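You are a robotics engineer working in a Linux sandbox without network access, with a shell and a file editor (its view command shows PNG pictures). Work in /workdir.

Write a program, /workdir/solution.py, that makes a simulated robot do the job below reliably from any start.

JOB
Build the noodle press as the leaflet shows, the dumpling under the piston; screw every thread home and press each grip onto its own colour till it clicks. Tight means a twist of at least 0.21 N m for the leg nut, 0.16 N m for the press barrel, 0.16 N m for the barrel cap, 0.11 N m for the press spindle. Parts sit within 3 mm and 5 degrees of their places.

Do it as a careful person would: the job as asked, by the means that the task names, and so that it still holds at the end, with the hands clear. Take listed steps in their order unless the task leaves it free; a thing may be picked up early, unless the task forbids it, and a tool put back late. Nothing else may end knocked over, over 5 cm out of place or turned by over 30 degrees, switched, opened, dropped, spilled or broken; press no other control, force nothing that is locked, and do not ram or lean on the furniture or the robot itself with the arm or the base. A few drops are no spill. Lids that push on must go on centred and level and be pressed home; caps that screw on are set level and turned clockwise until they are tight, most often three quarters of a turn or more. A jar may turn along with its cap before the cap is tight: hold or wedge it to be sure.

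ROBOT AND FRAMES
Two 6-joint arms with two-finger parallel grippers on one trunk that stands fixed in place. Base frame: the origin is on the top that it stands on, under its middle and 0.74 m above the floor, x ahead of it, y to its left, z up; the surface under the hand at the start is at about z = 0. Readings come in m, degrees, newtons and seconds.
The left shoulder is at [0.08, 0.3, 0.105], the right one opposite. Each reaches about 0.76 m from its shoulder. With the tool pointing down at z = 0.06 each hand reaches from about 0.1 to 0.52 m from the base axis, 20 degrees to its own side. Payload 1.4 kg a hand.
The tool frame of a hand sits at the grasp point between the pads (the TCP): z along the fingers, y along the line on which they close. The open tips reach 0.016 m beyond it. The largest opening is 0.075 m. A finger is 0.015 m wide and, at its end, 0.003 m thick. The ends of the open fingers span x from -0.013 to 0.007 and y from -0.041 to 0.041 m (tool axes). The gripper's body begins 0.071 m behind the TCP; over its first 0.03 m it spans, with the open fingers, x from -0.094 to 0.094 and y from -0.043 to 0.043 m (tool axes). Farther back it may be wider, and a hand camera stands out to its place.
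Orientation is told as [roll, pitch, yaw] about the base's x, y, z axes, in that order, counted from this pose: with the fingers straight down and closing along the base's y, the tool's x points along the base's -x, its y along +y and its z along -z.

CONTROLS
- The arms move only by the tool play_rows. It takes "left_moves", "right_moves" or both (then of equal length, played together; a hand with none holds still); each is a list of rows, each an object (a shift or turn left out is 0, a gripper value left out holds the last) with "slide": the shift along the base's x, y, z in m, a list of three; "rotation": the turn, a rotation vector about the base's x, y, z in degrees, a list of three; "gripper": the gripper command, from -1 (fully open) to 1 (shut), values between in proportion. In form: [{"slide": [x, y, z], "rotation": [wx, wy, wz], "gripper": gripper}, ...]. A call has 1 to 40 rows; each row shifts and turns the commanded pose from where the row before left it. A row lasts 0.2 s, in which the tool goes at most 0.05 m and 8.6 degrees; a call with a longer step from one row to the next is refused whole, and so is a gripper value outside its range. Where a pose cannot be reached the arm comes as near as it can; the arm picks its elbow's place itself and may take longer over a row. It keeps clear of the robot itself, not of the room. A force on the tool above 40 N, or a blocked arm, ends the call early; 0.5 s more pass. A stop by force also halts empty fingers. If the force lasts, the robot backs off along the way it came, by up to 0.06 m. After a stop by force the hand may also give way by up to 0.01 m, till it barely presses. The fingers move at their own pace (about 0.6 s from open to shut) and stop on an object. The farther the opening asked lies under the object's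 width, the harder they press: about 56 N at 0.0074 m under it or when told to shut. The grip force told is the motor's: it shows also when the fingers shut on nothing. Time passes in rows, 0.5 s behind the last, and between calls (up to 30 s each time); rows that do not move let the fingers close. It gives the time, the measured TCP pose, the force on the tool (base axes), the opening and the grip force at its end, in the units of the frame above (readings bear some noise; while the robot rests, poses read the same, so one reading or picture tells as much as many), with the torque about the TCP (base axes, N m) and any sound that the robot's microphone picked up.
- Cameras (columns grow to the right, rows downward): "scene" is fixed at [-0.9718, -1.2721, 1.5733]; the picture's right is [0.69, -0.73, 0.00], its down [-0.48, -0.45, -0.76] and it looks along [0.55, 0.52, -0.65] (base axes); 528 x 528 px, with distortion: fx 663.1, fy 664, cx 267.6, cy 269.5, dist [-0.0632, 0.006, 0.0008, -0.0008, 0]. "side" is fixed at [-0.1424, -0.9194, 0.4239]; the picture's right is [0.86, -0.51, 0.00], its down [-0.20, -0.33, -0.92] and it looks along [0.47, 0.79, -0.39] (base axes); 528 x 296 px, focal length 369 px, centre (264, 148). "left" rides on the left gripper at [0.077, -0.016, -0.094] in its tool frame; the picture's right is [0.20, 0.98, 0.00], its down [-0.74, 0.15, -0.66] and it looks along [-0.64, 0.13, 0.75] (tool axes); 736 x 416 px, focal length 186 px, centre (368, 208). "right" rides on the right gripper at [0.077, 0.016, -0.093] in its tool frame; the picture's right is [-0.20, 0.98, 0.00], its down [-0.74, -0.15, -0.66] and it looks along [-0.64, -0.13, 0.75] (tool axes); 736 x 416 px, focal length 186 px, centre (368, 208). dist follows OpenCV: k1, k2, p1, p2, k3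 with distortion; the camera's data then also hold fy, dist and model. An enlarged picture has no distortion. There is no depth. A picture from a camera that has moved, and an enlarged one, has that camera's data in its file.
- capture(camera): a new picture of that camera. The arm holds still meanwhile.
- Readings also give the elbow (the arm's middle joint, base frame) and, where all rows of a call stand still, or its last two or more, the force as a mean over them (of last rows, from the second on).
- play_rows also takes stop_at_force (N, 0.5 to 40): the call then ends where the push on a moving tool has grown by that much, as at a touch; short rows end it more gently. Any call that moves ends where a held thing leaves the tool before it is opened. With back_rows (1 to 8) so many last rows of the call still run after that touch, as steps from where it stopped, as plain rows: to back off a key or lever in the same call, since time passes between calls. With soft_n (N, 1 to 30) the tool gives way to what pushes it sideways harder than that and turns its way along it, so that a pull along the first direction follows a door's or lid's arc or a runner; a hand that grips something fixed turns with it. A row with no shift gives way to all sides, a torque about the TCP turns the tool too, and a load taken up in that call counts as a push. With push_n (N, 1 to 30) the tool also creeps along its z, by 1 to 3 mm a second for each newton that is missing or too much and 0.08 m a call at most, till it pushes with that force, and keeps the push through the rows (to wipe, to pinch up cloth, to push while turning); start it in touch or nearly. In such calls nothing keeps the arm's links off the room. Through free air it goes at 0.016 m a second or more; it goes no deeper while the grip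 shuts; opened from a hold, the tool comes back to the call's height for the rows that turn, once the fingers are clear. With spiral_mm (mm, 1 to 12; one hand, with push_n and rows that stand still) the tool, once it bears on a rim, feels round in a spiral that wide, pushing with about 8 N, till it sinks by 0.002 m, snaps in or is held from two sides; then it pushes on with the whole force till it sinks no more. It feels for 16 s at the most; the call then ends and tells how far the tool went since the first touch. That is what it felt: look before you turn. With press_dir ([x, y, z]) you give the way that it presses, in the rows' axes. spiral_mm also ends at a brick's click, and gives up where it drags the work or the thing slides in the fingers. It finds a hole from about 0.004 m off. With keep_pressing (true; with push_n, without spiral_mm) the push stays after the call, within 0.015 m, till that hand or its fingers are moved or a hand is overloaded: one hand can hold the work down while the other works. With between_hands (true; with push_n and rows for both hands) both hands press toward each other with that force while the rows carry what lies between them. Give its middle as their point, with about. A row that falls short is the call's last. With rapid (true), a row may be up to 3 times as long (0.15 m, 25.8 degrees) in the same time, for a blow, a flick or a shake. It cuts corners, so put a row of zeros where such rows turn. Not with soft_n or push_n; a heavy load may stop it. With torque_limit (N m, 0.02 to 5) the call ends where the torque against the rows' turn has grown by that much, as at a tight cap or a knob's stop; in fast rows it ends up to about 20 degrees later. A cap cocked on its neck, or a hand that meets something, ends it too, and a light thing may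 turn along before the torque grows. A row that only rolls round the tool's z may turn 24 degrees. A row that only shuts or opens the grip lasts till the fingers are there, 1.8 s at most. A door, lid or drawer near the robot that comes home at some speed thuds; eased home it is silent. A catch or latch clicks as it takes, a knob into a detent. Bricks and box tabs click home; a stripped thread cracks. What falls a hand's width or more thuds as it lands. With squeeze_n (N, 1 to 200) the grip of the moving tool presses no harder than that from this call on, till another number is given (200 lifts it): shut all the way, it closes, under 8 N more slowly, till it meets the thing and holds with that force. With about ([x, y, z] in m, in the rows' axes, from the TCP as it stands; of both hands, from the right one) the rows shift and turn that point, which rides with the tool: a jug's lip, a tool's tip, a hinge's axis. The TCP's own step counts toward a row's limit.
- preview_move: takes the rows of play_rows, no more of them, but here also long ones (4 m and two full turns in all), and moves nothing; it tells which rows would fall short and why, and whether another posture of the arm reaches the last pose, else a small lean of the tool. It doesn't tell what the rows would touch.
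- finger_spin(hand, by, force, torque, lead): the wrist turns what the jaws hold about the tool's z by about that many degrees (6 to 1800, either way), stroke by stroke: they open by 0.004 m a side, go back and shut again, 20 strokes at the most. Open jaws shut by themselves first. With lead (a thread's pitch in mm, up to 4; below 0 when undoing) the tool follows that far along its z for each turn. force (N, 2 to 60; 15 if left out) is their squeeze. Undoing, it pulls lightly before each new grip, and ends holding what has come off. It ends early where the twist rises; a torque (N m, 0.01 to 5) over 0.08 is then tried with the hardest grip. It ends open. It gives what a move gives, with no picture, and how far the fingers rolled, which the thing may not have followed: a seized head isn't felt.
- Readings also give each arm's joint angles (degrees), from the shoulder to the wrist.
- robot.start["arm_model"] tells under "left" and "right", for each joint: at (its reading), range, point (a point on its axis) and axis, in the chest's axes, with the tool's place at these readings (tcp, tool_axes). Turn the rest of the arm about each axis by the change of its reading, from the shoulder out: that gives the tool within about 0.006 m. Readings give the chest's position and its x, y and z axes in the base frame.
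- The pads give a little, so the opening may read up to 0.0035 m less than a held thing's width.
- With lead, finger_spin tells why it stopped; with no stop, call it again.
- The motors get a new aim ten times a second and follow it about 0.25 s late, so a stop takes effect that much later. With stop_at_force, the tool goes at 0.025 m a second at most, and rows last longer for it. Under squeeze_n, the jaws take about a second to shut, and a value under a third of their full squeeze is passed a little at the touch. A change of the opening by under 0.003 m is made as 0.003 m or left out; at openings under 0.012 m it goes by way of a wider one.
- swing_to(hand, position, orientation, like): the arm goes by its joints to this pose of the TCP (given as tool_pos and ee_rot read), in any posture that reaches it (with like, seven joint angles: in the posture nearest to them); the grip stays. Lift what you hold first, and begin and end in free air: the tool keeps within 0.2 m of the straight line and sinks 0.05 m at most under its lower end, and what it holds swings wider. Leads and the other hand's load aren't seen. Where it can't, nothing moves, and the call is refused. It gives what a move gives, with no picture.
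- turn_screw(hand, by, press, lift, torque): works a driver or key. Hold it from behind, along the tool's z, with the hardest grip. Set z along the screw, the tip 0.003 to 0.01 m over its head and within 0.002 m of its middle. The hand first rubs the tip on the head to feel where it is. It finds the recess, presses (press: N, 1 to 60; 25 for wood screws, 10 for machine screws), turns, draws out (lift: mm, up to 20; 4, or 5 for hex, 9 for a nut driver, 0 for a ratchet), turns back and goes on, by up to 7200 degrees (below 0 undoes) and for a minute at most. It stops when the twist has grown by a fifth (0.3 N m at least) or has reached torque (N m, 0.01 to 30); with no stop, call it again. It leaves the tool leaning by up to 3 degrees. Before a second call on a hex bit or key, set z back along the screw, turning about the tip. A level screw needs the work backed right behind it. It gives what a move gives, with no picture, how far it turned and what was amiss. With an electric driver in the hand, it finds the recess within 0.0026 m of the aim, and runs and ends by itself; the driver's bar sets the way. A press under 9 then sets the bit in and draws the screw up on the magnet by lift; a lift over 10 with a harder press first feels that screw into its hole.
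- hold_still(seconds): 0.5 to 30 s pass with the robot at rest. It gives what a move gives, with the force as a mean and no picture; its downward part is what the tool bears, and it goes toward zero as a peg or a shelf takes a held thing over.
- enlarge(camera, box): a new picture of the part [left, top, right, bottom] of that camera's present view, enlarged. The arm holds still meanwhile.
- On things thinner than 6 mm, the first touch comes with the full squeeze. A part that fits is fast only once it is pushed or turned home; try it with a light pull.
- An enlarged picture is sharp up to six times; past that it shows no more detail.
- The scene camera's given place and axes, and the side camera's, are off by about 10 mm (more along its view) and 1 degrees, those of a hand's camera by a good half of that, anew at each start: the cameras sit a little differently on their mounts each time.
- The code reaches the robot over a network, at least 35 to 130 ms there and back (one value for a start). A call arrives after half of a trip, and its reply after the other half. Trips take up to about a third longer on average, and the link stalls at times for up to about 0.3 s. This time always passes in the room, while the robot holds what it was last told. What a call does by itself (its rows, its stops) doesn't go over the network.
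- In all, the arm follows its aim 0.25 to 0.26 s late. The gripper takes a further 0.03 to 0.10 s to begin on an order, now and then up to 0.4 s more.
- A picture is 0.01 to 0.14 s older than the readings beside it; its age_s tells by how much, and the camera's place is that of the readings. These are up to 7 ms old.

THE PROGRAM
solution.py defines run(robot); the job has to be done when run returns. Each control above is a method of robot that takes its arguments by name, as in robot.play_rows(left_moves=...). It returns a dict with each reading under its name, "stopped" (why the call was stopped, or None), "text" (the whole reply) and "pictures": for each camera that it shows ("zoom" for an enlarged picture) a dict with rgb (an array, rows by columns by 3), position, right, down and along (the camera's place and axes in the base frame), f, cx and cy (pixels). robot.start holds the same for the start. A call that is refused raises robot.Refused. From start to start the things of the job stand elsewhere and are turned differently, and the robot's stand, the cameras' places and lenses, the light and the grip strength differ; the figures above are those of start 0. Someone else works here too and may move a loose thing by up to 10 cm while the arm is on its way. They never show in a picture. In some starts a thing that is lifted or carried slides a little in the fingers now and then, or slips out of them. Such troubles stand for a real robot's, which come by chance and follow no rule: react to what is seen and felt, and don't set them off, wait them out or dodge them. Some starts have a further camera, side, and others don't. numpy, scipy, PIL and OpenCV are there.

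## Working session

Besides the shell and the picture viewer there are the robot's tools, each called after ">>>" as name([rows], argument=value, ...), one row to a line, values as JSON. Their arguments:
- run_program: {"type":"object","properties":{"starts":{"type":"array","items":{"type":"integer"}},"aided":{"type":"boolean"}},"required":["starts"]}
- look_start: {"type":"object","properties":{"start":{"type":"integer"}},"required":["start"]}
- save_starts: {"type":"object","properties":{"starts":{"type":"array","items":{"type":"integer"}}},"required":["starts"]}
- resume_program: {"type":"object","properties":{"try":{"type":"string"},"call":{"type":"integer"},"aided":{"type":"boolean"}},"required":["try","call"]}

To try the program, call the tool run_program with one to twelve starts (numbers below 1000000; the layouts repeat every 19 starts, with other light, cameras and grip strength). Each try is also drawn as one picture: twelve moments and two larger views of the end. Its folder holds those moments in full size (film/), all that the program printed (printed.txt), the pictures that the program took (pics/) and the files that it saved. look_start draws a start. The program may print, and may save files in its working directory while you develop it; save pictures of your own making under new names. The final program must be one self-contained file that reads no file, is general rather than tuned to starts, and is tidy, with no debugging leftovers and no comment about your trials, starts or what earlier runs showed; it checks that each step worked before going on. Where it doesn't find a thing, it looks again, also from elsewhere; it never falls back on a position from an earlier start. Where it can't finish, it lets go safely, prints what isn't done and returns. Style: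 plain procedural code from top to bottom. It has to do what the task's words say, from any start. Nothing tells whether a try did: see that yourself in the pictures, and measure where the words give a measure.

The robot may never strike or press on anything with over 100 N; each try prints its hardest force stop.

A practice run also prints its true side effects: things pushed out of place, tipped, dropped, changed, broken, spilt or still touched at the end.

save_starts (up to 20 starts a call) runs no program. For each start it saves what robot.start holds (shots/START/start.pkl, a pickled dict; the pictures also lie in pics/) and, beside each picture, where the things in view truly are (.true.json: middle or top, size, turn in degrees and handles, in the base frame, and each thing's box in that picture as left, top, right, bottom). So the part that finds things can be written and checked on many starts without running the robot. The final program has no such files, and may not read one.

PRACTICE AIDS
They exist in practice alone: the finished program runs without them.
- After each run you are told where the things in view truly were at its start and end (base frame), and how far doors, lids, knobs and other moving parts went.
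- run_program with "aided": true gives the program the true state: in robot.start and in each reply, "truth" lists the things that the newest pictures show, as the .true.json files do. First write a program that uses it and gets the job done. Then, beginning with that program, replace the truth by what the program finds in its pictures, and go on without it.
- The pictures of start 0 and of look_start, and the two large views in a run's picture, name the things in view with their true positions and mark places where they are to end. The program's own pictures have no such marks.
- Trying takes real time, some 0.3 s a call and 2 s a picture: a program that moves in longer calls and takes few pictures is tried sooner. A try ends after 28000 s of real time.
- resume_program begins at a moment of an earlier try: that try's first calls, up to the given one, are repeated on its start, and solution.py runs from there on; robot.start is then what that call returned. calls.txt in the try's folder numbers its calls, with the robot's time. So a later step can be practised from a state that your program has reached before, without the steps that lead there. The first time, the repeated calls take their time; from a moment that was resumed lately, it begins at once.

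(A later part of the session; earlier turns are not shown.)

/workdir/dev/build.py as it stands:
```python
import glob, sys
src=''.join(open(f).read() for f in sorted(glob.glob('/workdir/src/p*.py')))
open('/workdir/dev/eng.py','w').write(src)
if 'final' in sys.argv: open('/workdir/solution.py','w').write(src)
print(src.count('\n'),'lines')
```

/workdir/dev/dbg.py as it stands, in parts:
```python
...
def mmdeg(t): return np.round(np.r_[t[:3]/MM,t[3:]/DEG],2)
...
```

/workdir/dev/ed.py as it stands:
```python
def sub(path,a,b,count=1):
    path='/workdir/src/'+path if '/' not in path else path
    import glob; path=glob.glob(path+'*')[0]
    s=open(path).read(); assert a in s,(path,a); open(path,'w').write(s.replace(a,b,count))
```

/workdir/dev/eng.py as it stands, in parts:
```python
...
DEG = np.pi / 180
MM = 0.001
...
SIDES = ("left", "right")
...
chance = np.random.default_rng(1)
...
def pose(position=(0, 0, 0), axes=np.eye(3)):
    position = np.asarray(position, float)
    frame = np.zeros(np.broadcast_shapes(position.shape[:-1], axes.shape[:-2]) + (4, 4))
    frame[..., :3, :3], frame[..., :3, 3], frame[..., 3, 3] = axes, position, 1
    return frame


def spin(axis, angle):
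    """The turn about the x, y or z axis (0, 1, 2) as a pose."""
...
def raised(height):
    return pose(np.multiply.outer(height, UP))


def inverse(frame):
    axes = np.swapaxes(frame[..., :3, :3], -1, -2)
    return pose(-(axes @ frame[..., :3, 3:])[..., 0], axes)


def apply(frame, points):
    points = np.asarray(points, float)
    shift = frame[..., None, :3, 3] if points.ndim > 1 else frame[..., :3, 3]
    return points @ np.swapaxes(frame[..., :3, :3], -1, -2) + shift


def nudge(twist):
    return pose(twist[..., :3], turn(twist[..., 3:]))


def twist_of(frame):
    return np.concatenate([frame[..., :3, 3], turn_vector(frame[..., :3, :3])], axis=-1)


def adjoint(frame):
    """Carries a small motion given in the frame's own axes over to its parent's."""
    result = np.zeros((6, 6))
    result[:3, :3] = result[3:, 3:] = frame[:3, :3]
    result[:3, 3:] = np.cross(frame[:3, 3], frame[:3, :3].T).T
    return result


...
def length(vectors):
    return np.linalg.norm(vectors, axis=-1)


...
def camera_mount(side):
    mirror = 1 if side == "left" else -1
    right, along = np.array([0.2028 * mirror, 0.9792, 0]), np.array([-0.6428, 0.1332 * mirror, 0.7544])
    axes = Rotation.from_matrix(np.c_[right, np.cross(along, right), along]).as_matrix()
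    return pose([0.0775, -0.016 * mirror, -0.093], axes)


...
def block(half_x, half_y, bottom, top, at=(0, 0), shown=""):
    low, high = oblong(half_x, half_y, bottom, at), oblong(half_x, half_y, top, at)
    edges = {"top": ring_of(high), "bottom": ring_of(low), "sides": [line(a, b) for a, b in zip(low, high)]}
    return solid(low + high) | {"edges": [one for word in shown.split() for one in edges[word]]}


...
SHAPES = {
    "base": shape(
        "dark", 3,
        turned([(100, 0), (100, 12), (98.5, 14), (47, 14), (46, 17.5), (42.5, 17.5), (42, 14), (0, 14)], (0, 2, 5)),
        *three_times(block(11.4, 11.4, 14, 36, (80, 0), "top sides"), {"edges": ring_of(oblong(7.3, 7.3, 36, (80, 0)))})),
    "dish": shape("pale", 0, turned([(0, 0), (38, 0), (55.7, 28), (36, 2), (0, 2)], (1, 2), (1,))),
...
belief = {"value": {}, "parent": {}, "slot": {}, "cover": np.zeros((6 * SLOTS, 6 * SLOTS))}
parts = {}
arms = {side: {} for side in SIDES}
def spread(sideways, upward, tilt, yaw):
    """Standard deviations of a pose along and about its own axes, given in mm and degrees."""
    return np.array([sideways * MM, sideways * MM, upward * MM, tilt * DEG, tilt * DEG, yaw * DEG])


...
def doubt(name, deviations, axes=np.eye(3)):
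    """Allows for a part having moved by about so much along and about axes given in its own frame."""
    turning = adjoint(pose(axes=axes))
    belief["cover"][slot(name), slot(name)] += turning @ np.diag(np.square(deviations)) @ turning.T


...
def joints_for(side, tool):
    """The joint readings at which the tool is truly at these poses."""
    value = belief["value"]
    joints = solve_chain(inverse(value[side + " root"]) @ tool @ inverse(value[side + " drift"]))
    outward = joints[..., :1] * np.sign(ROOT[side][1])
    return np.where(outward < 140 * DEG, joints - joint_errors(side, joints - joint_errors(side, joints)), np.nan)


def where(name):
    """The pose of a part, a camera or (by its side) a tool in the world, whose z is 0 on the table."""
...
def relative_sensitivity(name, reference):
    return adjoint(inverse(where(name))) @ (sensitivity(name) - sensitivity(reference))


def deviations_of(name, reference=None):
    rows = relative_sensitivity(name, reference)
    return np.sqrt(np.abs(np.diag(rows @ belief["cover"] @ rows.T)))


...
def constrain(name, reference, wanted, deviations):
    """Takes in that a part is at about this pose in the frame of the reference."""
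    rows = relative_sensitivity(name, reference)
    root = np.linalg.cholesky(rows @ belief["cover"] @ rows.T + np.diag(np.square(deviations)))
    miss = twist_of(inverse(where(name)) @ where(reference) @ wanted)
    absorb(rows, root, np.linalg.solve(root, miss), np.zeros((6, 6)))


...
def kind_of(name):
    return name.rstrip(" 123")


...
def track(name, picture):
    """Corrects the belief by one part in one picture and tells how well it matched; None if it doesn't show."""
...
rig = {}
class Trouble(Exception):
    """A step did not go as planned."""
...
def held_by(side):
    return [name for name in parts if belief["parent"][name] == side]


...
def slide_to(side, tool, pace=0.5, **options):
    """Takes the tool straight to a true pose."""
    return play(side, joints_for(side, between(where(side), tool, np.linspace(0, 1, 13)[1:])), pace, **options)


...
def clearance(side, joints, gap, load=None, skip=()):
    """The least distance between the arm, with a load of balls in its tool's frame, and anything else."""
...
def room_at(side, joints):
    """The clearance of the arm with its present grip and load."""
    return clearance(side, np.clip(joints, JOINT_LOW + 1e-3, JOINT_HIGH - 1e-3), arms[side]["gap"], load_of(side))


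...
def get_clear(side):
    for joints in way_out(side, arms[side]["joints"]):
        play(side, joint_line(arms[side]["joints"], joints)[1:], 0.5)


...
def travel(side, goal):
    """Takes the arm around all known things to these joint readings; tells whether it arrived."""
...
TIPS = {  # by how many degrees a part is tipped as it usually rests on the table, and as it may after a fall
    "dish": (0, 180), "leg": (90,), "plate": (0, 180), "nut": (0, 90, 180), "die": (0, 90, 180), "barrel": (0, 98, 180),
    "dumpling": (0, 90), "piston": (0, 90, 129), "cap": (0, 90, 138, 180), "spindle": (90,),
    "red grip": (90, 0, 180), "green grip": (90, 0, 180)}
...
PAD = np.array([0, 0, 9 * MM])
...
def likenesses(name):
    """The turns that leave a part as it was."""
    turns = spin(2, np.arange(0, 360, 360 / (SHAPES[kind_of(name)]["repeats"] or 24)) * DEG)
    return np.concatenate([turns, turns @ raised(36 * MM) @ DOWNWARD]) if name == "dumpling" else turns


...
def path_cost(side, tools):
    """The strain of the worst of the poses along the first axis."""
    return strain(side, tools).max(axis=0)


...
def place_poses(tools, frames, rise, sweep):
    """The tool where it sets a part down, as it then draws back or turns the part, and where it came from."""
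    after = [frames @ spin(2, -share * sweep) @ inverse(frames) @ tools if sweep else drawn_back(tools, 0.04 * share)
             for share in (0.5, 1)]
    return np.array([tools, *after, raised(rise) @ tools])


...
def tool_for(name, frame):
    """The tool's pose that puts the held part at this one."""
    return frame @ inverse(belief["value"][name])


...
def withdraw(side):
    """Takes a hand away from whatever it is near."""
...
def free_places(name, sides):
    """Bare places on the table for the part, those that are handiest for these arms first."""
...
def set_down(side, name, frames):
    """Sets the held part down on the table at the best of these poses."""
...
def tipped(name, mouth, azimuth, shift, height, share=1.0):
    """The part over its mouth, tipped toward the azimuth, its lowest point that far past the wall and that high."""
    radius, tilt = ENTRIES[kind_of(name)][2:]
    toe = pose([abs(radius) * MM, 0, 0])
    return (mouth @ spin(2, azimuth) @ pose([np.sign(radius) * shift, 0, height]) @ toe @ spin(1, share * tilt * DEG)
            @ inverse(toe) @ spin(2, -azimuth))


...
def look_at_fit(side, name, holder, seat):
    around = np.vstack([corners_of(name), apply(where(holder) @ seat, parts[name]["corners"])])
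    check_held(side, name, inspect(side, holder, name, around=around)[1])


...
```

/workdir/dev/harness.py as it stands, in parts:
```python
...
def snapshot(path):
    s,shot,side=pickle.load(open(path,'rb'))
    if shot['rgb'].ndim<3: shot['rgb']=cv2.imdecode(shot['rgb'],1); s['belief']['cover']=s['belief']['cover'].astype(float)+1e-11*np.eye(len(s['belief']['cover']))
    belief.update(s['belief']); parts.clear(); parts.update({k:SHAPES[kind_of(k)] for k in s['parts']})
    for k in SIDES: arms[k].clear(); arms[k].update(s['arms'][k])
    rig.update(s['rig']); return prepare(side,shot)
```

```bash
cd /workdir; cat dev/sh.py | head -20; grep -E "^\[(10[0-9]|11[0-9]|12[0-9]|13[0-9]|14[0-9])\]" runs/059*/matches.txt | cut -c1-150; python dev/sh.py 059 2 104-104 131-140; cat src/p4_sight.py
```

```text
# usage: sh.py run cols [numbers or a-b ...]  -> pics/a.png overlays drawn from snapshots
from harness import *
import glob
run=sorted(glob.glob('/workdir/runs/%s*'%sys.argv[1]))[-1]; cols=int(sys.argv[2])
fs=sorted(glob.glob(run+'/s[0-9]*.pkl')); sel=[]
for a in sys.argv[3:]:
    lo,hi=(map(int,a.split('-')) if '-' in a else (int(a),int(a)))
    sel+=[f for f in fs if lo<=int(f[-8:-4])<=hi]
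ims=[]
for f in sel[:24]:
    i=np.ascontiguousarray(overlay(snapshot(f))[:,:,::-1]); size={1:(736,416),2:(736,416),3:(480,271)}.get(cols,(400,226))
    i=cv2.resize(i,size,interpolation=cv2.INTER_AREA)
    cv2.putText(i,f[-8:-4],(5,20),0,.6,(255,255,255),2); ims.append(i)
h,w=ims[0].shape[:2]; rows=-(-len(ims)//cols)
W=np.zeros((rows*h,cols*w,3),np.uint8)
for k,i in enumerate(ims): W[k//cols*h:k//cols*h+h,k%cols*w:k%cols*w+w]=i
cv2.imwrite('/workdir/pics/a.png',W); print(run,len(ims),'of',len(sel),W.shape)
[100] leg 1 0.80 leg 2 0.73 leg 3 0.94 dumpling 0.78 leaflet 0.81 rack 0.53
[102] leg 1 0.78 leg 2 0.87 leg 3 0.97 dumpling 0.82 leaflet 0.71 rack 0.53
[104] base 0.60 leg 1 0.91 spindle 0.94 leg 3 0.85 dumpling 0.73 piston 0.72 nut 1 0.96 nut 3 0.76 leaflet 0.97 rack 0.74
[115] base 0.53 leg 1 0.87 spindle 0.91 dumpling 0.67 nut 1 0.90 nut 3 0.70 leaflet 1.00 rack 0.63
[119] base 0.67 leg 1 0.97 spindle 0.83 dumpling 0.73 nut 1 0.91 nut 3 0.76 rack 0.69
[123] base 0.84 spindle 0.83 leg 2 0.90 leg 3 0.75 dumpling 0.85 nut 3 0.95 leaflet 0.86 rack 0.72
[124] leg 2 0.93 spindle 0.93 leg 3 0.98 leaflet 0.48 rack 0.64
[127] leg 2 0.62 spindle 0.78 leg 3 0.83 rack 0.50 leaflet 1.00
[130] leg 2 0.80 leg 3 0.72 spindle 0.71 rack 0.55 leaflet 0.97
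[132] leg 2 0.67 spindle 0.92 leg 3 0.93 dumpling 0.90 leaflet 1.00 rack 0.58
[134] base 0.89 leg 2 0.86 plate 0.99 dumpling 0.79 leaflet 0.98 rack 0.80
[140] base 0.90 leg 2 0.88 plate 0.99 dumpling 0.82 leaflet 0.98 rack 0.63
[142] base 0.89 leg 2 0.94 plate 0.99 dumpling 0.80 leaflet 0.89 rack 0.74
[148] base 0.91 leg 2 0.87 plate 1.00 dumpling 0.82 leaflet 0.98 rack 0.64
/workdir/runs/059_start1 4 of 4 (832, 1472, 3)


# ---------------------------------------------------------------- fitting parts to pictures

EDGE_WAYS = 8


def hues(rgb):
    """For each pixel: how much redder than green, greener than blue and how bright it is."""
    red, green, blue = np.moveaxis(np.log(cv2.GaussianBlur(rgb, (0, 0), 0.8).astype(np.float32) + 6), -1, 0)
    return np.dstack([red - green, green - blue, (red + green + blue) / 3])


def colour_masks(rgb, table):
    warm, yellow, bright = np.moveaxis(hues(rgb) - table, -1, 0)
    red, green = (warm > 0.35) & (yellow < 0.08), warm < -0.3
    brown = (warm > 0.3) & (yellow < 1.3 * warm) & ~red
    brass = (yellow > 0.4) & ~brown & ~green
    strong = red | green | brown | brass
    dark = (bright < -0.7) & (yellow < 0) & ~strong
    return {"red": red, "green": green, "brown": brown, "brass": brass, "dark": dark, "warm": red | brown | brass,
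            "pale": ((yellow < -0.08) | dark | (bright > 0.3)) & ~strong, "shiny": red | brown | brass | (bright < -1.2)}


def prepare(side, shot):
    """A picture with its colours and, for each direction, the distance from every pixel to an edge that runs so."""
    image = cv2.GaussianBlur(np.log(shot["rgb"].astype(np.float32) + 25), (0, 0), 0.8)
    dx, dy = (cv2.Sobel(image, cv2.CV_32F, *order, scale=1 / 8) for order in ((1, 0), (0, 1)))
    xx, xy, yy = ((a * b).mean(axis=2) for a, b in ((dx, dx), (dx, dy), (dy, dy)))
    strength, angle = np.sqrt(xx + yy), 0.5 * np.arctan2(2 * xy, xx - yy)
    faint = max(0.012, 2.5 * np.median(strength))
    gradient = [(1000 * strength * f(angle)).astype(np.int16) for f in (np.cos, np.sin)]
    edges = cv2.Canny(*gradient, 1000 * faint, 1500 * faint, L2gradient=True) > 0
    distances = []
    for way in np.arange(EDGE_WAYS) * np.pi / EDGE_WAYS:
        runs_so = edges & (np.cos(2 * (angle - way)) > 0.7)
        distances.append(cv2.distanceTransform((~runs_so).astype(np.uint8), cv2.DIST_L2, 3))
    return {"side": side, "rgb": shot["rgb"], "image": image, "faint": faint, "distances": np.minimum(distances, 99),
            "f": shot["f"], "centre": np.array([shot["cx"], shot["cy"]]) - 0.5, "size": np.array(image.shape[1::-1]),
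            "masks": colour_masks(shot["rgb"], arms[side]["table"])}


def pixels_of(picture, seen):
    """Where points given in the camera's frame show."""
    return picture["f"] * seen[..., :2] / np.maximum(seen[..., 2:], 1e-3) + picture["centre"]


def inside(picture, pixels, border=3):
    return ((pixels > border) & (pixels < picture["size"] - 1 - border)).all(axis=-1)


def hidden_by_robot(side, eye, points):
    hidden = np.zeros(len(points), bool)
    for arm in SIDES:
        balls = arm_balls(arm, arms[arm]["joints"], arms[arm]["gap"])[2 * len(FINGER_BALLS):]
        hidden |= behind_balls(balls[length(balls[:, :3] - eye) > balls[:, 3] + 0.03], eye, points)
        for mirror in (1, -1):
            into = pose([0, -arms[arm]["gap"] / 2, 0]) @ np.diag([1, mirror, 1, 1]) @ inverse(where(arm))
            start = apply(into, eye)
            hidden |= behind_solid(FINGER, start, apply(into, points) - start, 0.995, 1.0 * MM)
    return hidden


def hidden_by_parts(eye, points, skip=()):
    hidden = np.zeros(len(points), bool)
    for name, model in parts.items():
        frame = where(name)
        ball = np.r_[apply(frame, model["middle"]), model["radius"]]
        behind = behind_balls(ball[None], eye, eye + 9 * (points - eye)) & ~hidden
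        if name not in skip and behind.any():
            hidden[behind] = behind_part(model, apply(inverse(frame), eye), apply(inverse(frame), points[behind]))
    return hidden


def soft_edges(samples, pixels):
    """Of the dumpling's edges only its outline and its flat ends show."""
    sides = ConvexHull(pixels).equations
    outermost = (pixels @ sides[:, :2].T + sides[:, 2]).max(axis=1) > -0.005 * np.ptp(pixels, axis=0).max()
    return outermost | (np.abs(samples[:, 2] - 18 * MM) > 17.9 * MM)


def squashed(name, samples):
    """The dumpling's edge samples as the fingers flatten it, if they hold it."""
    if belief["parent"][name] not in SIDES:
        return samples
    closing = belief["value"][name][1, :3]
    lost = 1 - min((arms[belief["parent"][name]]["gap"] + MM) / 0.042, 1)
    return samples - lost * np.outer((samples[:, :3] - parts[name]["middle"]) @ closing, np.r_[closing, 0, 0, 0])


def visible_edges(name, picture):
    frame, camera = where(name), where(picture["side"] + " camera")
    samples, numbers = outline(parts[name], apply(inverse(frame), camera[:3, 3]))
    points = apply(frame, samples[:, :3])
    pixels = pixels_of(picture, apply(inverse(camera), points))
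    shown = inside(picture, pixels)
    if name == "dumpling" and shown.any():
        shown &= soft_edges(samples, pixels)
        samples = squashed(name, samples)
    if shown.any():
        shown[shown] = ~(hidden_by_robot(picture["side"], camera[:3, 3], apply(frame, samples[shown, :3]))
                         | hidden_by_parts(camera[:3, 3], points[shown]))
    return samples[shown], np.unique(numbers[shown], return_inverse=True)[1]


def project_edges(picture, frame, samples):
    """The samples' pixels, normals, spacing, pixels a metre, and how they move along the normals with the pose."""
    seen, steps = apply(frame, samples[:, :3]), samples[:, 3:] @ frame[:3, :3].T
    slants, scale = seen[:, :2] / seen[:, 2:], picture["f"] / seen[:, 2]
    steps = (steps[:, :2] - slants * steps[:, 2:]) * scale[:, None]
    spacing = length(steps) + 1e-9
    normals = np.c_[-steps[:, 1], steps[:, 0]] / spacing[:, None]
    pushes = (np.c_[normals, -(normals * slants).sum(axis=1)] * scale[:, None]) @ frame[:3, :3]
    return pixels_of(picture, seen), normals, spacing, scale, np.c_[pushes, np.cross(samples[:, :3], pushes)]


def spots_of(picture, pixels):
    spots = np.clip(np.round(pixels).astype(int), 0, picture["size"] - 1)
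    return spots[..., 1], spots[..., 0]


def colour_distances(picture, colour):
    """How far each pixel lies off that colour; pale things mirror the room, so any colour may be theirs."""
    if colour == "pale":
        return np.zeros(picture["size"][::-1], np.float32)
    mask = picture["masks"][{"green": "green", "dark": "pale", "brass": "shiny"}.get(colour, "warm")]
    return np.clip(cv2.distanceTransform((~mask).astype(np.uint8), cv2.DIST_L2, 3) - 2, 0, 99)


def edge_distances(picture, pixels, normals, off_colour):
    ways = np.round(np.arctan2(normals[:, 1], normals[:, 0]) * EDGE_WAYS / np.pi).astype(int) % EDGE_WAYS
    spots = spots_of(picture, pixels)
    return np.where(inside(picture, pixels, 0), picture["distances"][(ways, *spots)] + off_colour[spots], 99)


def nearest_edges(picture, pixels, normals, width):
    """The offset along each normal to the likeliest edge, and that edge's strength."""
    offsets = np.arange(-int(2.5 * width) - 3, int(2.5 * width) + 4)
    profiles = 0
    for aside in (-1.2, 0, 1.2):
        spots = (pixels + aside * normals[:, ::-1] * [1, -1])[:, None] + offsets[:, None] * normals[:, None]
        profiles = profiles + cv2.remap(picture["image"], spots.astype(np.float32), None, cv2.INTER_LINEAR,
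                                        borderMode=cv2.BORDER_REPLICATE) / 3
    slopes = np.sqrt((((profiles[:, 2:] - profiles[:, :-2]) / 2) ** 2).mean(axis=2))
    before, peak, after = slopes[:, :-2], slopes[:, 1:-1], slopes[:, 2:]
    real = (peak >= before) & (peak > after) & (peak > 0.7 * picture["faint"])
    scores = real * np.minimum(peak, 0.08) ** 0.7 * np.exp(-0.5 * (offsets[2:-2] / width) ** 2)
    best = np.arange(len(pixels)), scores.argmax(axis=1)
    shift = 0.5 * (before - after)[best] / np.minimum((before - 2 * peak + after)[best], -1e-9)
    return offsets[2:-2][best[1]] + np.clip(shift, -0.5, 0.5), (peak * real)[best]


def search_edges(picture, frame, samples, root, off_colour):
    """The pose, as a multiple of its spread, that lays most samples on edges."""
    samples = samples[::1 + len(samples) // 160]
    _, normals, spacing, scale, moves = project_edges(picture, frame, samples)
    weights = np.minimum(spacing, 6) / np.minimum(spacing, 6).sum()
    finest = max(1.0, 0.15 * MM * scale.mean())
    best, width = np.zeros(6), 1.5 * np.eye(6)
    for _ in range(12):
        reach = np.sqrt(weights @ length(moves @ root @ width) ** 2)
        if reach < finest:
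            break
        tries = best + np.vstack([np.zeros(6), chance.normal(size=(500, 6))]) @ width.T
        pixels = pixels_of(picture, apply(frame @ nudge(tries @ root.T), samples[:, :3]))
        near = max(finest, reach / 6)
        scores = 1 / (1 + (edge_distances(picture, pixels, normals, off_colour) / near) ** 2) @ weights
        scores -= 0.5 * (off_colour[spots_of(picture, pixels)] > near) @ weights + 0.004 * length(tries) ** 2
        elite = tries[np.argsort(-scores)[:20]]
        best = elite[0]
        width = np.linalg.cholesky(0.7 * np.cov(elite.T) + 0.08 * width @ width.T)
    return best


def fit(name, picture):
    """Fits a part's edges to the picture within its present doubt; None where too little of it shows."""
    camera = picture["side"] + " camera"
    samples, numbers = visible_edges(name, picture)
    if len(samples) < 20:
        return None
    frame, rows = inverse(where(camera)) @ where(name), relative_sensitivity(name, camera)
    if np.minimum(project_edges(picture, frame, samples)[2], 6).sum() < 50:
        return None
    blur = (0.4 if name == "dumpling" else 0.05) * MM + 0.1 * length(frame[:3, 3]) / picture["f"]
    floor = np.repeat([blur, blur / parts[name]["radius"]], 3)
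    depth = np.r_[inverse(frame)[:3, 3] - parts[name]["middle"], 0, 0, 0] * 0.25 * MM / parts[name]["girth"]
    root = np.linalg.cholesky(rows @ belief["cover"] @ rows.T + np.diag(floor**2) + np.outer(depth, depth))
    off_colour = colour_distances(picture, parts[name]["colour"])
    found = np.r_[search_edges(picture, frame, samples, root, off_colour), np.zeros(numbers.max() + 1)]
    for width in (3.0, 2.2, 1.7, 1.3, 1.3):
        pixels, normals, spacing, scale, moves = project_edges(picture, frame @ nudge(root @ found[:6]), samples)
        near = max(1.0, 0.17 * MM * scale.mean())
        offsets, strengths = nearest_edges(picture, pixels, normals, width * near)
        strengths *= off_colour[spots_of(picture, pixels + offsets[:, None] * normals)] < near
        biases = np.eye(numbers.max() + 1)[numbers] * (0.15 * MM * scale + 0.1)[:, None]
        misses = offsets - biases @ found[6:]
        shown = np.minimum(spacing, 6) * inside(picture, pixels)
        weights = shown / 6 * np.minimum(strengths / 0.05, 1) / (1 + (misses / (0.5 * width * near)) ** 2) ** 2
        design = np.c_[moves @ root, biases]
        weighted = design.T * weights / (0.6 * near) ** 2
        cover = np.linalg.inv(weighted @ design + np.eye(len(found)))
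        found = cover @ weighted @ (misses + design @ found)
    match = shown @ ((strengths > picture["faint"]) & (np.abs(offsets) < 1.2 * near)) / (shown.sum() + 1e-9)
    return {"match": match, "surprise": length(found[:6]), "extent": shown.sum(), "change": root @ found[:6],
            "update": (rows, root, found[:6], cover[:6, :6])}


def best_fit(name, picture, tries=3):
    return max(filter(None, (fit(name, picture) for _ in range(tries))), key=lambda result: result["match"], default=None)


def fit_loosely(name, picture, deviations):
    """A fit that allows for the part having shifted on what holds it; its "loosened" tells the doubt that it needs."""
    before = belief["cover"].copy()
    doubt(name, deviations, belief["value"][name][:3, :3].T)
    result = best_fit(name, picture, 2)
    loosened, belief["cover"] = belief["cover"], before
    return result and result | {"loosened": loosened}


def shifts_of(name):
    """How a part may have moved unseen on what holds it, the likelier first."""
    if belief["parent"][name] is None:
        return [spread(3, 0.3, 0.3, 1.5)]
    slid = np.array([6 * MM, 1 * MM, 6 * MM, 1.5 * DEG, 10 * DEG, 1.5 * DEG])
    return [spread(2, 2, 2, 2)] + [slid] * (belief["parent"][name] in SIDES)


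def track(name, picture):
    """Corrects the belief by one part in one picture and tells how well it matched; None if it doesn't show."""
    unsure = deviations_of(name, picture["side"] + " camera")[:3].max() > 2 * MM
    result = best_fit(name, picture, 4 if unsure else 1)
    if result is None:
        return None
    for deviations in shifts_of(name):
        if (result["match"] < 0.6 or result["surprise"] > 4.5) and result["extent"] > 150:
            loose = fit_loosely(name, picture, deviations)
            needed = result["match"] + (0.15 if result["surprise"] < 4.5 else -0.03)
            if loose and loose["match"] > max(needed, 0.5):
                result, belief["cover"] = loose, loose["loosened"]
    if result["match"] > (0.4 if result["extent"] > 200 else 0.6) and result["surprise"] < 5.5:
        absorb(*result["update"])
    return result["match"]


def track_all(picture, first=()):
    """Tracks the named parts, then the others from the largest in the picture down."""
    eye = where(picture["side"] + " camera")[:3, 3]
    others = [name for name in parts if parts[name]["edges"] and name not in first]
    others.sort(key=lambda name: (name in ("leaflet", "rack"), length(middle_of(name) - eye) / parts[name]["radius"]))
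    return {name: track(name, picture) for name in [*first, *others]}
```

View /workdir/pics/a.png

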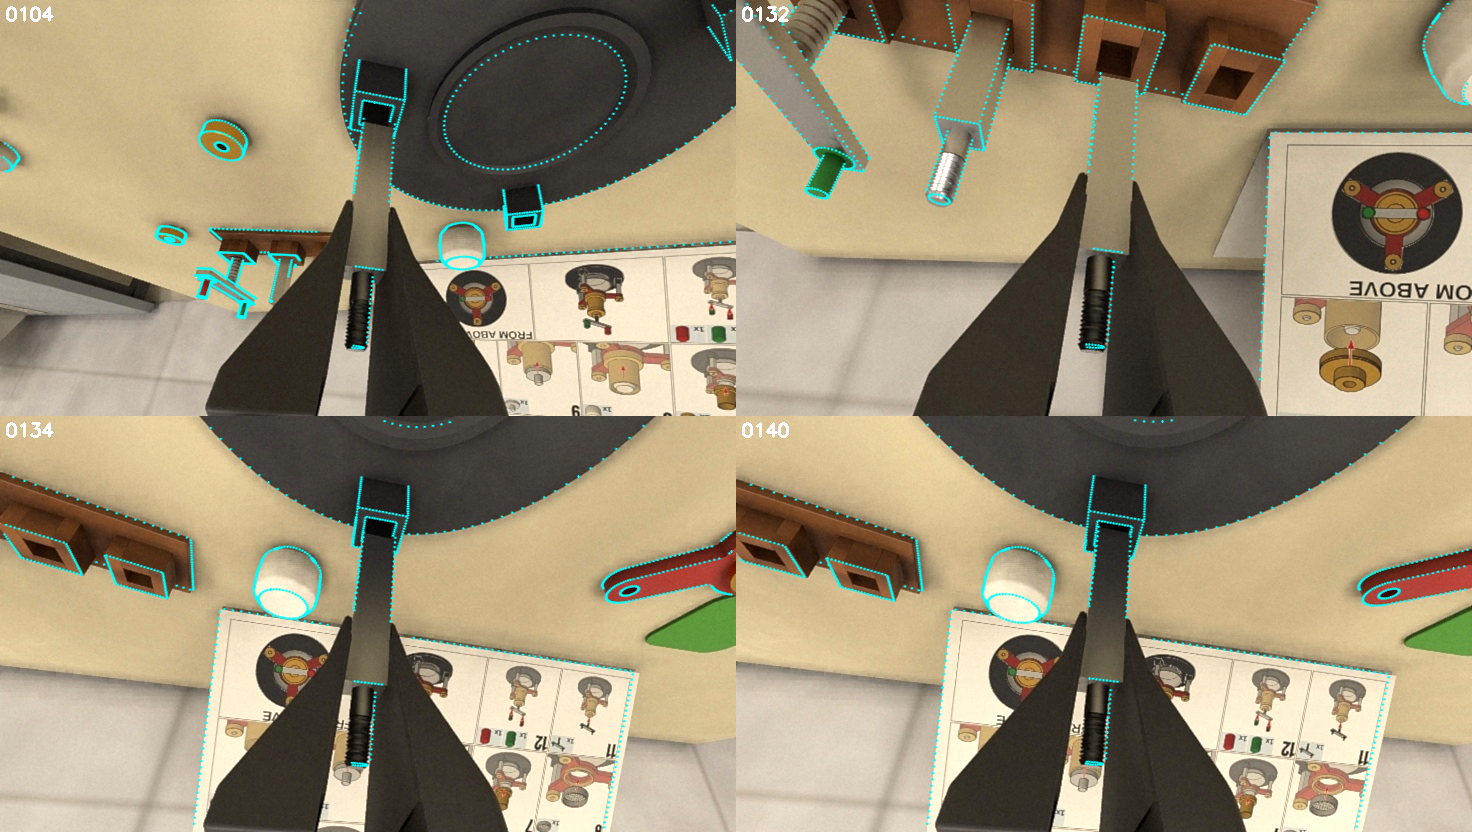

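```bash
cd /workdir; PYTHONPATH=dev python - <<'E'
from ed import sub
sub('p3','''def constrain(name, reference, wanted, deviations):
    """Takes in that a part is at about this pose in the frame of the reference."""
    rows = relative_sensitivity(name, reference)
    root = np.linalg.cholesky(rows @ belief["cover"] @ rows.T + np.diag(np.square(deviations)))
    miss = twist_of(inverse(where(name)) @ where(reference) @ wanted)
''','''def constrain(name, reference, wanted, deviations, at=np.eye(4)):
    """Takes in that a part has this pose in the reference's frame, give or take deviations at a frame of the part."""
    rows = adjoint(inverse(at)) @ relative_sensitivity(name, reference)
    root = np.linalg.cholesky(rows @ belief["cover"] @ rows.T + np.diag(np.square(deviations)))
    miss = twist_of(inverse(where(name) @ at) @ where(reference) @ wanted @ at)
''')
sub('p2','block(7, 7, 0, 70.4, shown="top sides")','block(7, 7, 0, 70.4, shown="top bottom sides")')
sub('p7','''    doubt(name, spread(0.3, 0.3, 0.7, 0.7))
    check_held''','''    doubt(name, spread(0.3, 0.3, 0.7, 0.7))
    note_squared(side, name, grasp)
    check_held''')
sub('p7','''def check_held(''','''def note_squared(side, name, grasp):
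    """Takes in that the pads have centred the part between them, and have squared it up if its sides are flat."""
    flat = (0.25 if kind_of(name) == "leg" else 1.5) * DEG
    if name not in ("dish", "dumpling"):
        constrain(name, side, inverse(grasp), np.array([0.1, 0.3 * MM, 0.1, flat, 1, flat]), grasp @ pose(PAD))


def check_held(''')
sub('p7','''    costs = path_cost(side, places)
    ways''','''    costs = path_cost(side, places) + rig["unrest"] * chance.random(len(goals))
    ways''')
sub('p7','''        slide_to(side, raised(0.02) @ where(side), 0.3)
        get_clear(side)
    elif''','''        for _ in range(4):
            if room_at(side, arms[side]["joints"][None])[0] < 4 * MM:
                slide_to(side, raised(0.015) @ where(side), 0.3)
        get_clear(side)
    elif''')
sub('p8','''    for attempt in range(10):
        look_at_fit(side, name, holder, seat)
        mouth = where(holder) @ seat @ raised(height * MM) @ pose([*chance.normal(size=2) * min(attempt, 4) * 0.2 * MM, 0])
''','''    felt = 0.0
    for attempt in range(8):
        look_at_fit(side, name, holder, seat)
        mouth = aim_at(side, where(holder) @ seat @ raised(height * MM), attempt, felt)
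''')
sub('p8','''        slide_to(side, raised(8 * MM - miss[2]) @ where(side), 0.2)
''','''        felt = np.clip(miss[2] + 0.4 * MM, -2 * MM, 2 * MM)
        slide_to(side, raised(8 * MM - miss[2]) @ where(side), 0.2)
''')
sub('p8','''def enter(''','''def aim_at(side, mouth, attempt, felt):
    """Where to try the mouth this time; pictures err most along the line of sight, which the rim's felt height shows."""
    sight = mouth[:3, 3] - where(side + " camera")[:3, 3]
    sight /= length(sight)
    unsure = min(attempt, 4) / 4
    deeper = felt / min(sight[2], -0.5) * chance.uniform(1 - unsure, 1) + chance.normal() * unsure * 0.8 * MM
    aside = chance.normal(size=6) * unsure * spread(0.5, 0, 0, 1.5 * (belief["parent"]["plate"] != side))
    return pose(deeper * sight) @ mouth @ nudge(aside)


def enter(''')
sub('p8','''spread(0.5, 0, 0, 1.5 * (belief["parent"]["plate"] != side))''','''spread(0.5, 0, 0, min(1.5, 0.04 / parts[name]["girth"]))''')
sub('p8','def aim_at(side, mouth','def aim_at(side, name, mouth')
sub('p8','aim_at(side, where','aim_at(side, name, where')
E
python dev/build.py; cat > /tmp/t.py <<'E'
import sys; sys.path.insert(0,'/workdir/dev')
from harness import *
for n in (132,134,104):
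    pic=snapshot('/workdir/runs/059_start1/s%04d.pkl'%n); name='leg 2' if n>120 else 'leg 1'
    V=belief['value'][name]; print(n,'leg in tool: y axis',(V[1,:3]/DEG).round(2),'y at pad %.2f'%(apply(V,[0,0,.052])[1]/MM),'tip',(V[:3,3]/MM).round(1),'dev',mmdeg(deviations_of(name,'left')),'cam',mmdeg(twist_of(inverse(camera_mount('left'))@belief['value']['left camera'])))
    G=inverse(V); k=np.argmax(abs(G[:3,1])); y=np.zeros(3); y[k]=np.sign(G[k,1]); z=G[:3,2]-y*(G[:3,2]@y); z/=length(z); G[:3,:3]=np.c_[np.cross(y,z),y,z]; G[k,3]=0
    note_squared('left',name,G); print(track(name,pic)); V=belief['value'][name]
    print('   after',(V[1,:3]/DEG).round(2),'y at pad %.2f'%(apply(V,[0,0,.052])[1]/MM),'tip',(V[:3,3]/MM).round(1),mmdeg(deviations_of(name,'left')))
E
python /tmp/t.py
```

```text
2227 lines
132 leg in tool: y axis [ 1.98 57.26 -0.2 ] y at pad -0.07 tip [20.1  0.1 56.5] dev [0.72 0.59 0.82 0.27 0.68 0.9 ] cam [ 0.35 -0.91  9.36  0.24  0.54  0.4 ]
0.6392533586209229
   after [ 0.21 57.29 -0.25] y at pad 0.05 tip [19.5  0.3 56.1] [0.66 0.3  0.74 0.16 0.39 0.23]
134 leg in tool: y axis [ 3.   57.22 -0.14] y at pad 0.27 tip [19.9  0.4 56.5] dev [0.74 0.59 0.8  0.27 0.66 0.83] cam [ 0.33 -1.01  9.52  0.24  0.55  0.4 ]
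0.7365802679085188
   after [ 0.41 57.29 -0.31] y at pad 0.29 tip [19.2  0.6 56. ] [0.68 0.3  0.73 0.16 0.43 0.23]
104 leg in tool: y axis [ 2.76 57.23 -0.7 ] y at pad -0.28 tip [19.   0.4 56.8] dev [0.84 0.59 0.83 0.28 0.68 0.86] cam [ 0.48 -0.86  9.15  0.21  0.53  0.38]
0.8900718911703103
   after [ 0.3  57.29 -0.53] y at pad -0.01 tip [18.9  0.5 56.8] [0.77 0.3  0.77 0.16 0.45 0.23]
```

```bash
cd /workdir; PYTHONPATH=dev python - <<'E'
from ed import sub
sub('p6','"leg": (90,)','"leg": (90, 0)')
sub('pa','''def recover():
    """Frees both hands after a step that went wrong."""
    for side in SIDES:
        withdraw(side)
        for name in held_by(side):
            places = free_places(name, [side])[:30:3]
            set_down(side, name, np.concatenate([pose(place) @ resting_poses(name, False)[0][1] @ likenesses(name) for place in places]))
''','''def put_aside(side, name):
    """Sets the held part down on a bare place: in a way that it can rest if the hand allows that, else as it is held."""
    places = pose(free_places(name, [side])[:24:4])[:, None, None]
    rests = np.array([frame for _, frame in resting_poses(name, True)])
    as_held = spin(2, np.arange(0, 360, 15) * DEG) @ on_table(name, pose(axes=where(name)[:3, :3]))
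    frames = (places @ rests[:, None] @ likenesses(name)).reshape(-1, 4, 4)
    if not len(reachable_goals(side, name, frames, 0.02)):
        frames = (places @ as_held).reshape(-1, 4, 4)
    set_down(side, name, frames)


def recover():
    """Frees both hands after a step that went wrong."""
    for side in SIDES:
        withdraw(side)
        for name in held_by(side):
            put_aside(side, name)
''')
sub('p6','''def resting_poses(name, fallen):
    """The ways in which a part can lie on a level top, with the middle of the part over the origin."""
    model, poses = SHAPES[kind_of(name)], []
    for tip in TIPS.get(kind_of(name), (0,))[:None if fallen else 1]:
        frame = spin(0, tip * DEG) @ pose(-model["middle"])
        frame = raised(-apply(frame, model["corners"])[:, 2].min()) @ frame
        period = 360 if tip % 180 else 360 / model["repeats"] if model["repeats"] else 1
        poses += [(tip, spin(2, yaw * DEG) @ frame) for yaw in np.arange(0, period, 15)]
    return poses
''','''def on_table(name, turned_so):
    """The pose in which a part that is turned so touches the table, with its middle over the origin."""
    model = SHAPES[kind_of(name)]
    frame = turned_so @ pose(-model["middle"])
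    return raised(-apply(frame, model["corners"])[:, 2].min()) @ frame


def resting_poses(name, fallen):
    """The ways in which a part can lie on the table, each with the angle by which it is tipped."""
    repeats, poses = SHAPES[kind_of(name)]["repeats"], []
    for tip in TIPS.get(kind_of(name), (0,))[:None if fallen else 1]:
        period = 360 if tip % 180 else 360 / repeats if repeats else 1
        poses += [(tip, spin(2, yaw * DEG) @ on_table(name, spin(0, tip * DEG))) for yaw in np.arange(0, period, 15)]
    return poses
''')
sub('p7','''def hover(side, name, goals, rise, sweep=0.0):
    """Carries the held part to that height over the best of the goals and tells which."""
    places = place_poses(tool_for(name, goals), goals, rise, sweep)
    costs = path_cost(side, places) + rig["unrest"] * chance.random(len(goals))
    ways = np.argsort(costs)[:12]
    room = clearance(side, joints_for(side, places[:, ways]), arms[side]["gap"] + 0.006).min(axis=0)
    costs = np.where(room > -1.5 * MM, costs[ways] + np.exp(-room / (1.5 * MM)), np.inf)
    if costs.min() == np.inf or not travel(side, joints_for(side, places[-1, ways[costs.argmin()]])):
        raise Trouble("its place can't be reached with this grasp")
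    doubt(name, spread(0.2, 0.2, 0.5, 0.5))
    return ways[costs.argmin()]
''','''def reachable_goals(side, name, goals, rise, sweep=0.0):
    """The numbers of the goals to which the held part can be taken, the handiest first."""
    places = place_poses(tool_for(name, goals), goals, rise, sweep)
    costs = path_cost(side, places) + rig["unrest"] * chance.random(len(goals))
    ways = np.argsort(costs)[:24]
    room = clearance(side, joints_for(side, places[:, ways]), arms[side]["gap"] + 0.006).min(axis=0)
    costs = np.where(room > -1.5 * MM, costs[ways] + np.exp(-room.clip(-0.01) / (1.5 * MM)), np.inf)
    return ways[np.argsort(costs)[:np.isfinite(costs).sum()]]


def hover(side, name, goals, rise, sweep=0.0):
    """Carries the held part to that height over the best of the goals and tells which."""
    for way in reachable_goals(side, name, goals, rise, sweep)[:3]:
        if travel(side, joints_for(side, raised(rise) @ tool_for(name, goals[way]))):
            doubt(name, spread(0.2, 0.2, 0.5, 0.5))
            return way
    raise Trouble("its place can't be reached with this grasp")
''')
E
python dev/build.py; cp dev/exp_spindle.py solution.py
```

```text
2248 lines
```

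>>> run_program(starts=[1], aided=true)

```text
start 1: the program ran to its end; ended at 934 s after 707 calls; force stops 0; side effects: np screw is still touched; picture: runs/060_start1/film.png
truly, at the start (base frame, m): press base middle [0.33, 0.227, 0.018], turned -90.0 degrees; noodle dish middle [0.086, 0.532, 0.014], turned 18.0 degrees; press leg middle [0.493, 0.078, 0.054], turned -106.0 degrees; press leg middle [0.48, 0.03, 0.054], turned -106.0 degrees; press leg middle [0.466, -0.018, 0.054], turned -106.0 degrees; press top plate middle [0.398, 0.486, 0.009], turned -20.0 degrees; noodle die middle [0.152, 0.097, 0.008], turned 25.0 degrees; rice dumpling middle [0.482, 0.177, 0.018], turned -75.0 degrees; press piston middle [0.252, -0.169, 0.015], turned -20.0 degrees; leg nut middle [0.405, -0.14, 0.007], turned 93.0 degrees; leg nut middle [0.183, -0.036, 0.007], turned 163.0 degrees; leg nut middle [0.302, 0.04, 0.007], turned -86.0 degrees; press barrel middle [0.322, 0.705, 0.039], turned -150.0 degrees; barrel cap middle [0.102, 0.003, 0.014], turned 93.0 degrees; press spindle middle [0.449, -0.076, 0.046], turned -16.0 degrees; red spindle grip middle [0.237, 0.378, 0.011], turned -88.0 degrees
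truly, at the end (base frame, m): press base middle [0.33, 0.227, 0.018], turned -90.0 degrees; noodle dish middle [0.086, 0.532, 0.014], turned 18.0 degrees; press leg middle [0.29, 0.157, 0.062], turned -120.0 degrees; press leg middle [0.41, 0.227, 0.062], turned -90.0 degrees; press leg middle [0.289, 0.296, 0.062], turned -59.0 degrees; press top plate middle [0.35, 0.227, 0.093], turned -90.0 degrees; noodle die middle [0.33, 0.227, 0.102], turned 68.0 degrees; rice dumpling middle [0.331, 0.229, 0.115], turned -92.0 degrees; press piston middle [0.33, 0.227, 0.148], turned 36.0 degrees; leg nut middle [0.405, -0.14, 0.007], turned 93.0 degrees; leg nut middle [0.183, -0.036, 0.007], turned 163.0 degrees; leg nut middle [0.302, 0.04, 0.007], turned -86.0 degrees; press barrel middle [0.33, 0.227, 0.133], turned 172.0 degrees; barrel cap middle [0.33, 0.227, 0.176], turned -165.0 degrees; press spindle middle [0.33, 0.227, 0.226], turned -84.0 degrees; red spindle grip middle [0.237, 0.378, 0.011], turned -88.0 degrees
```

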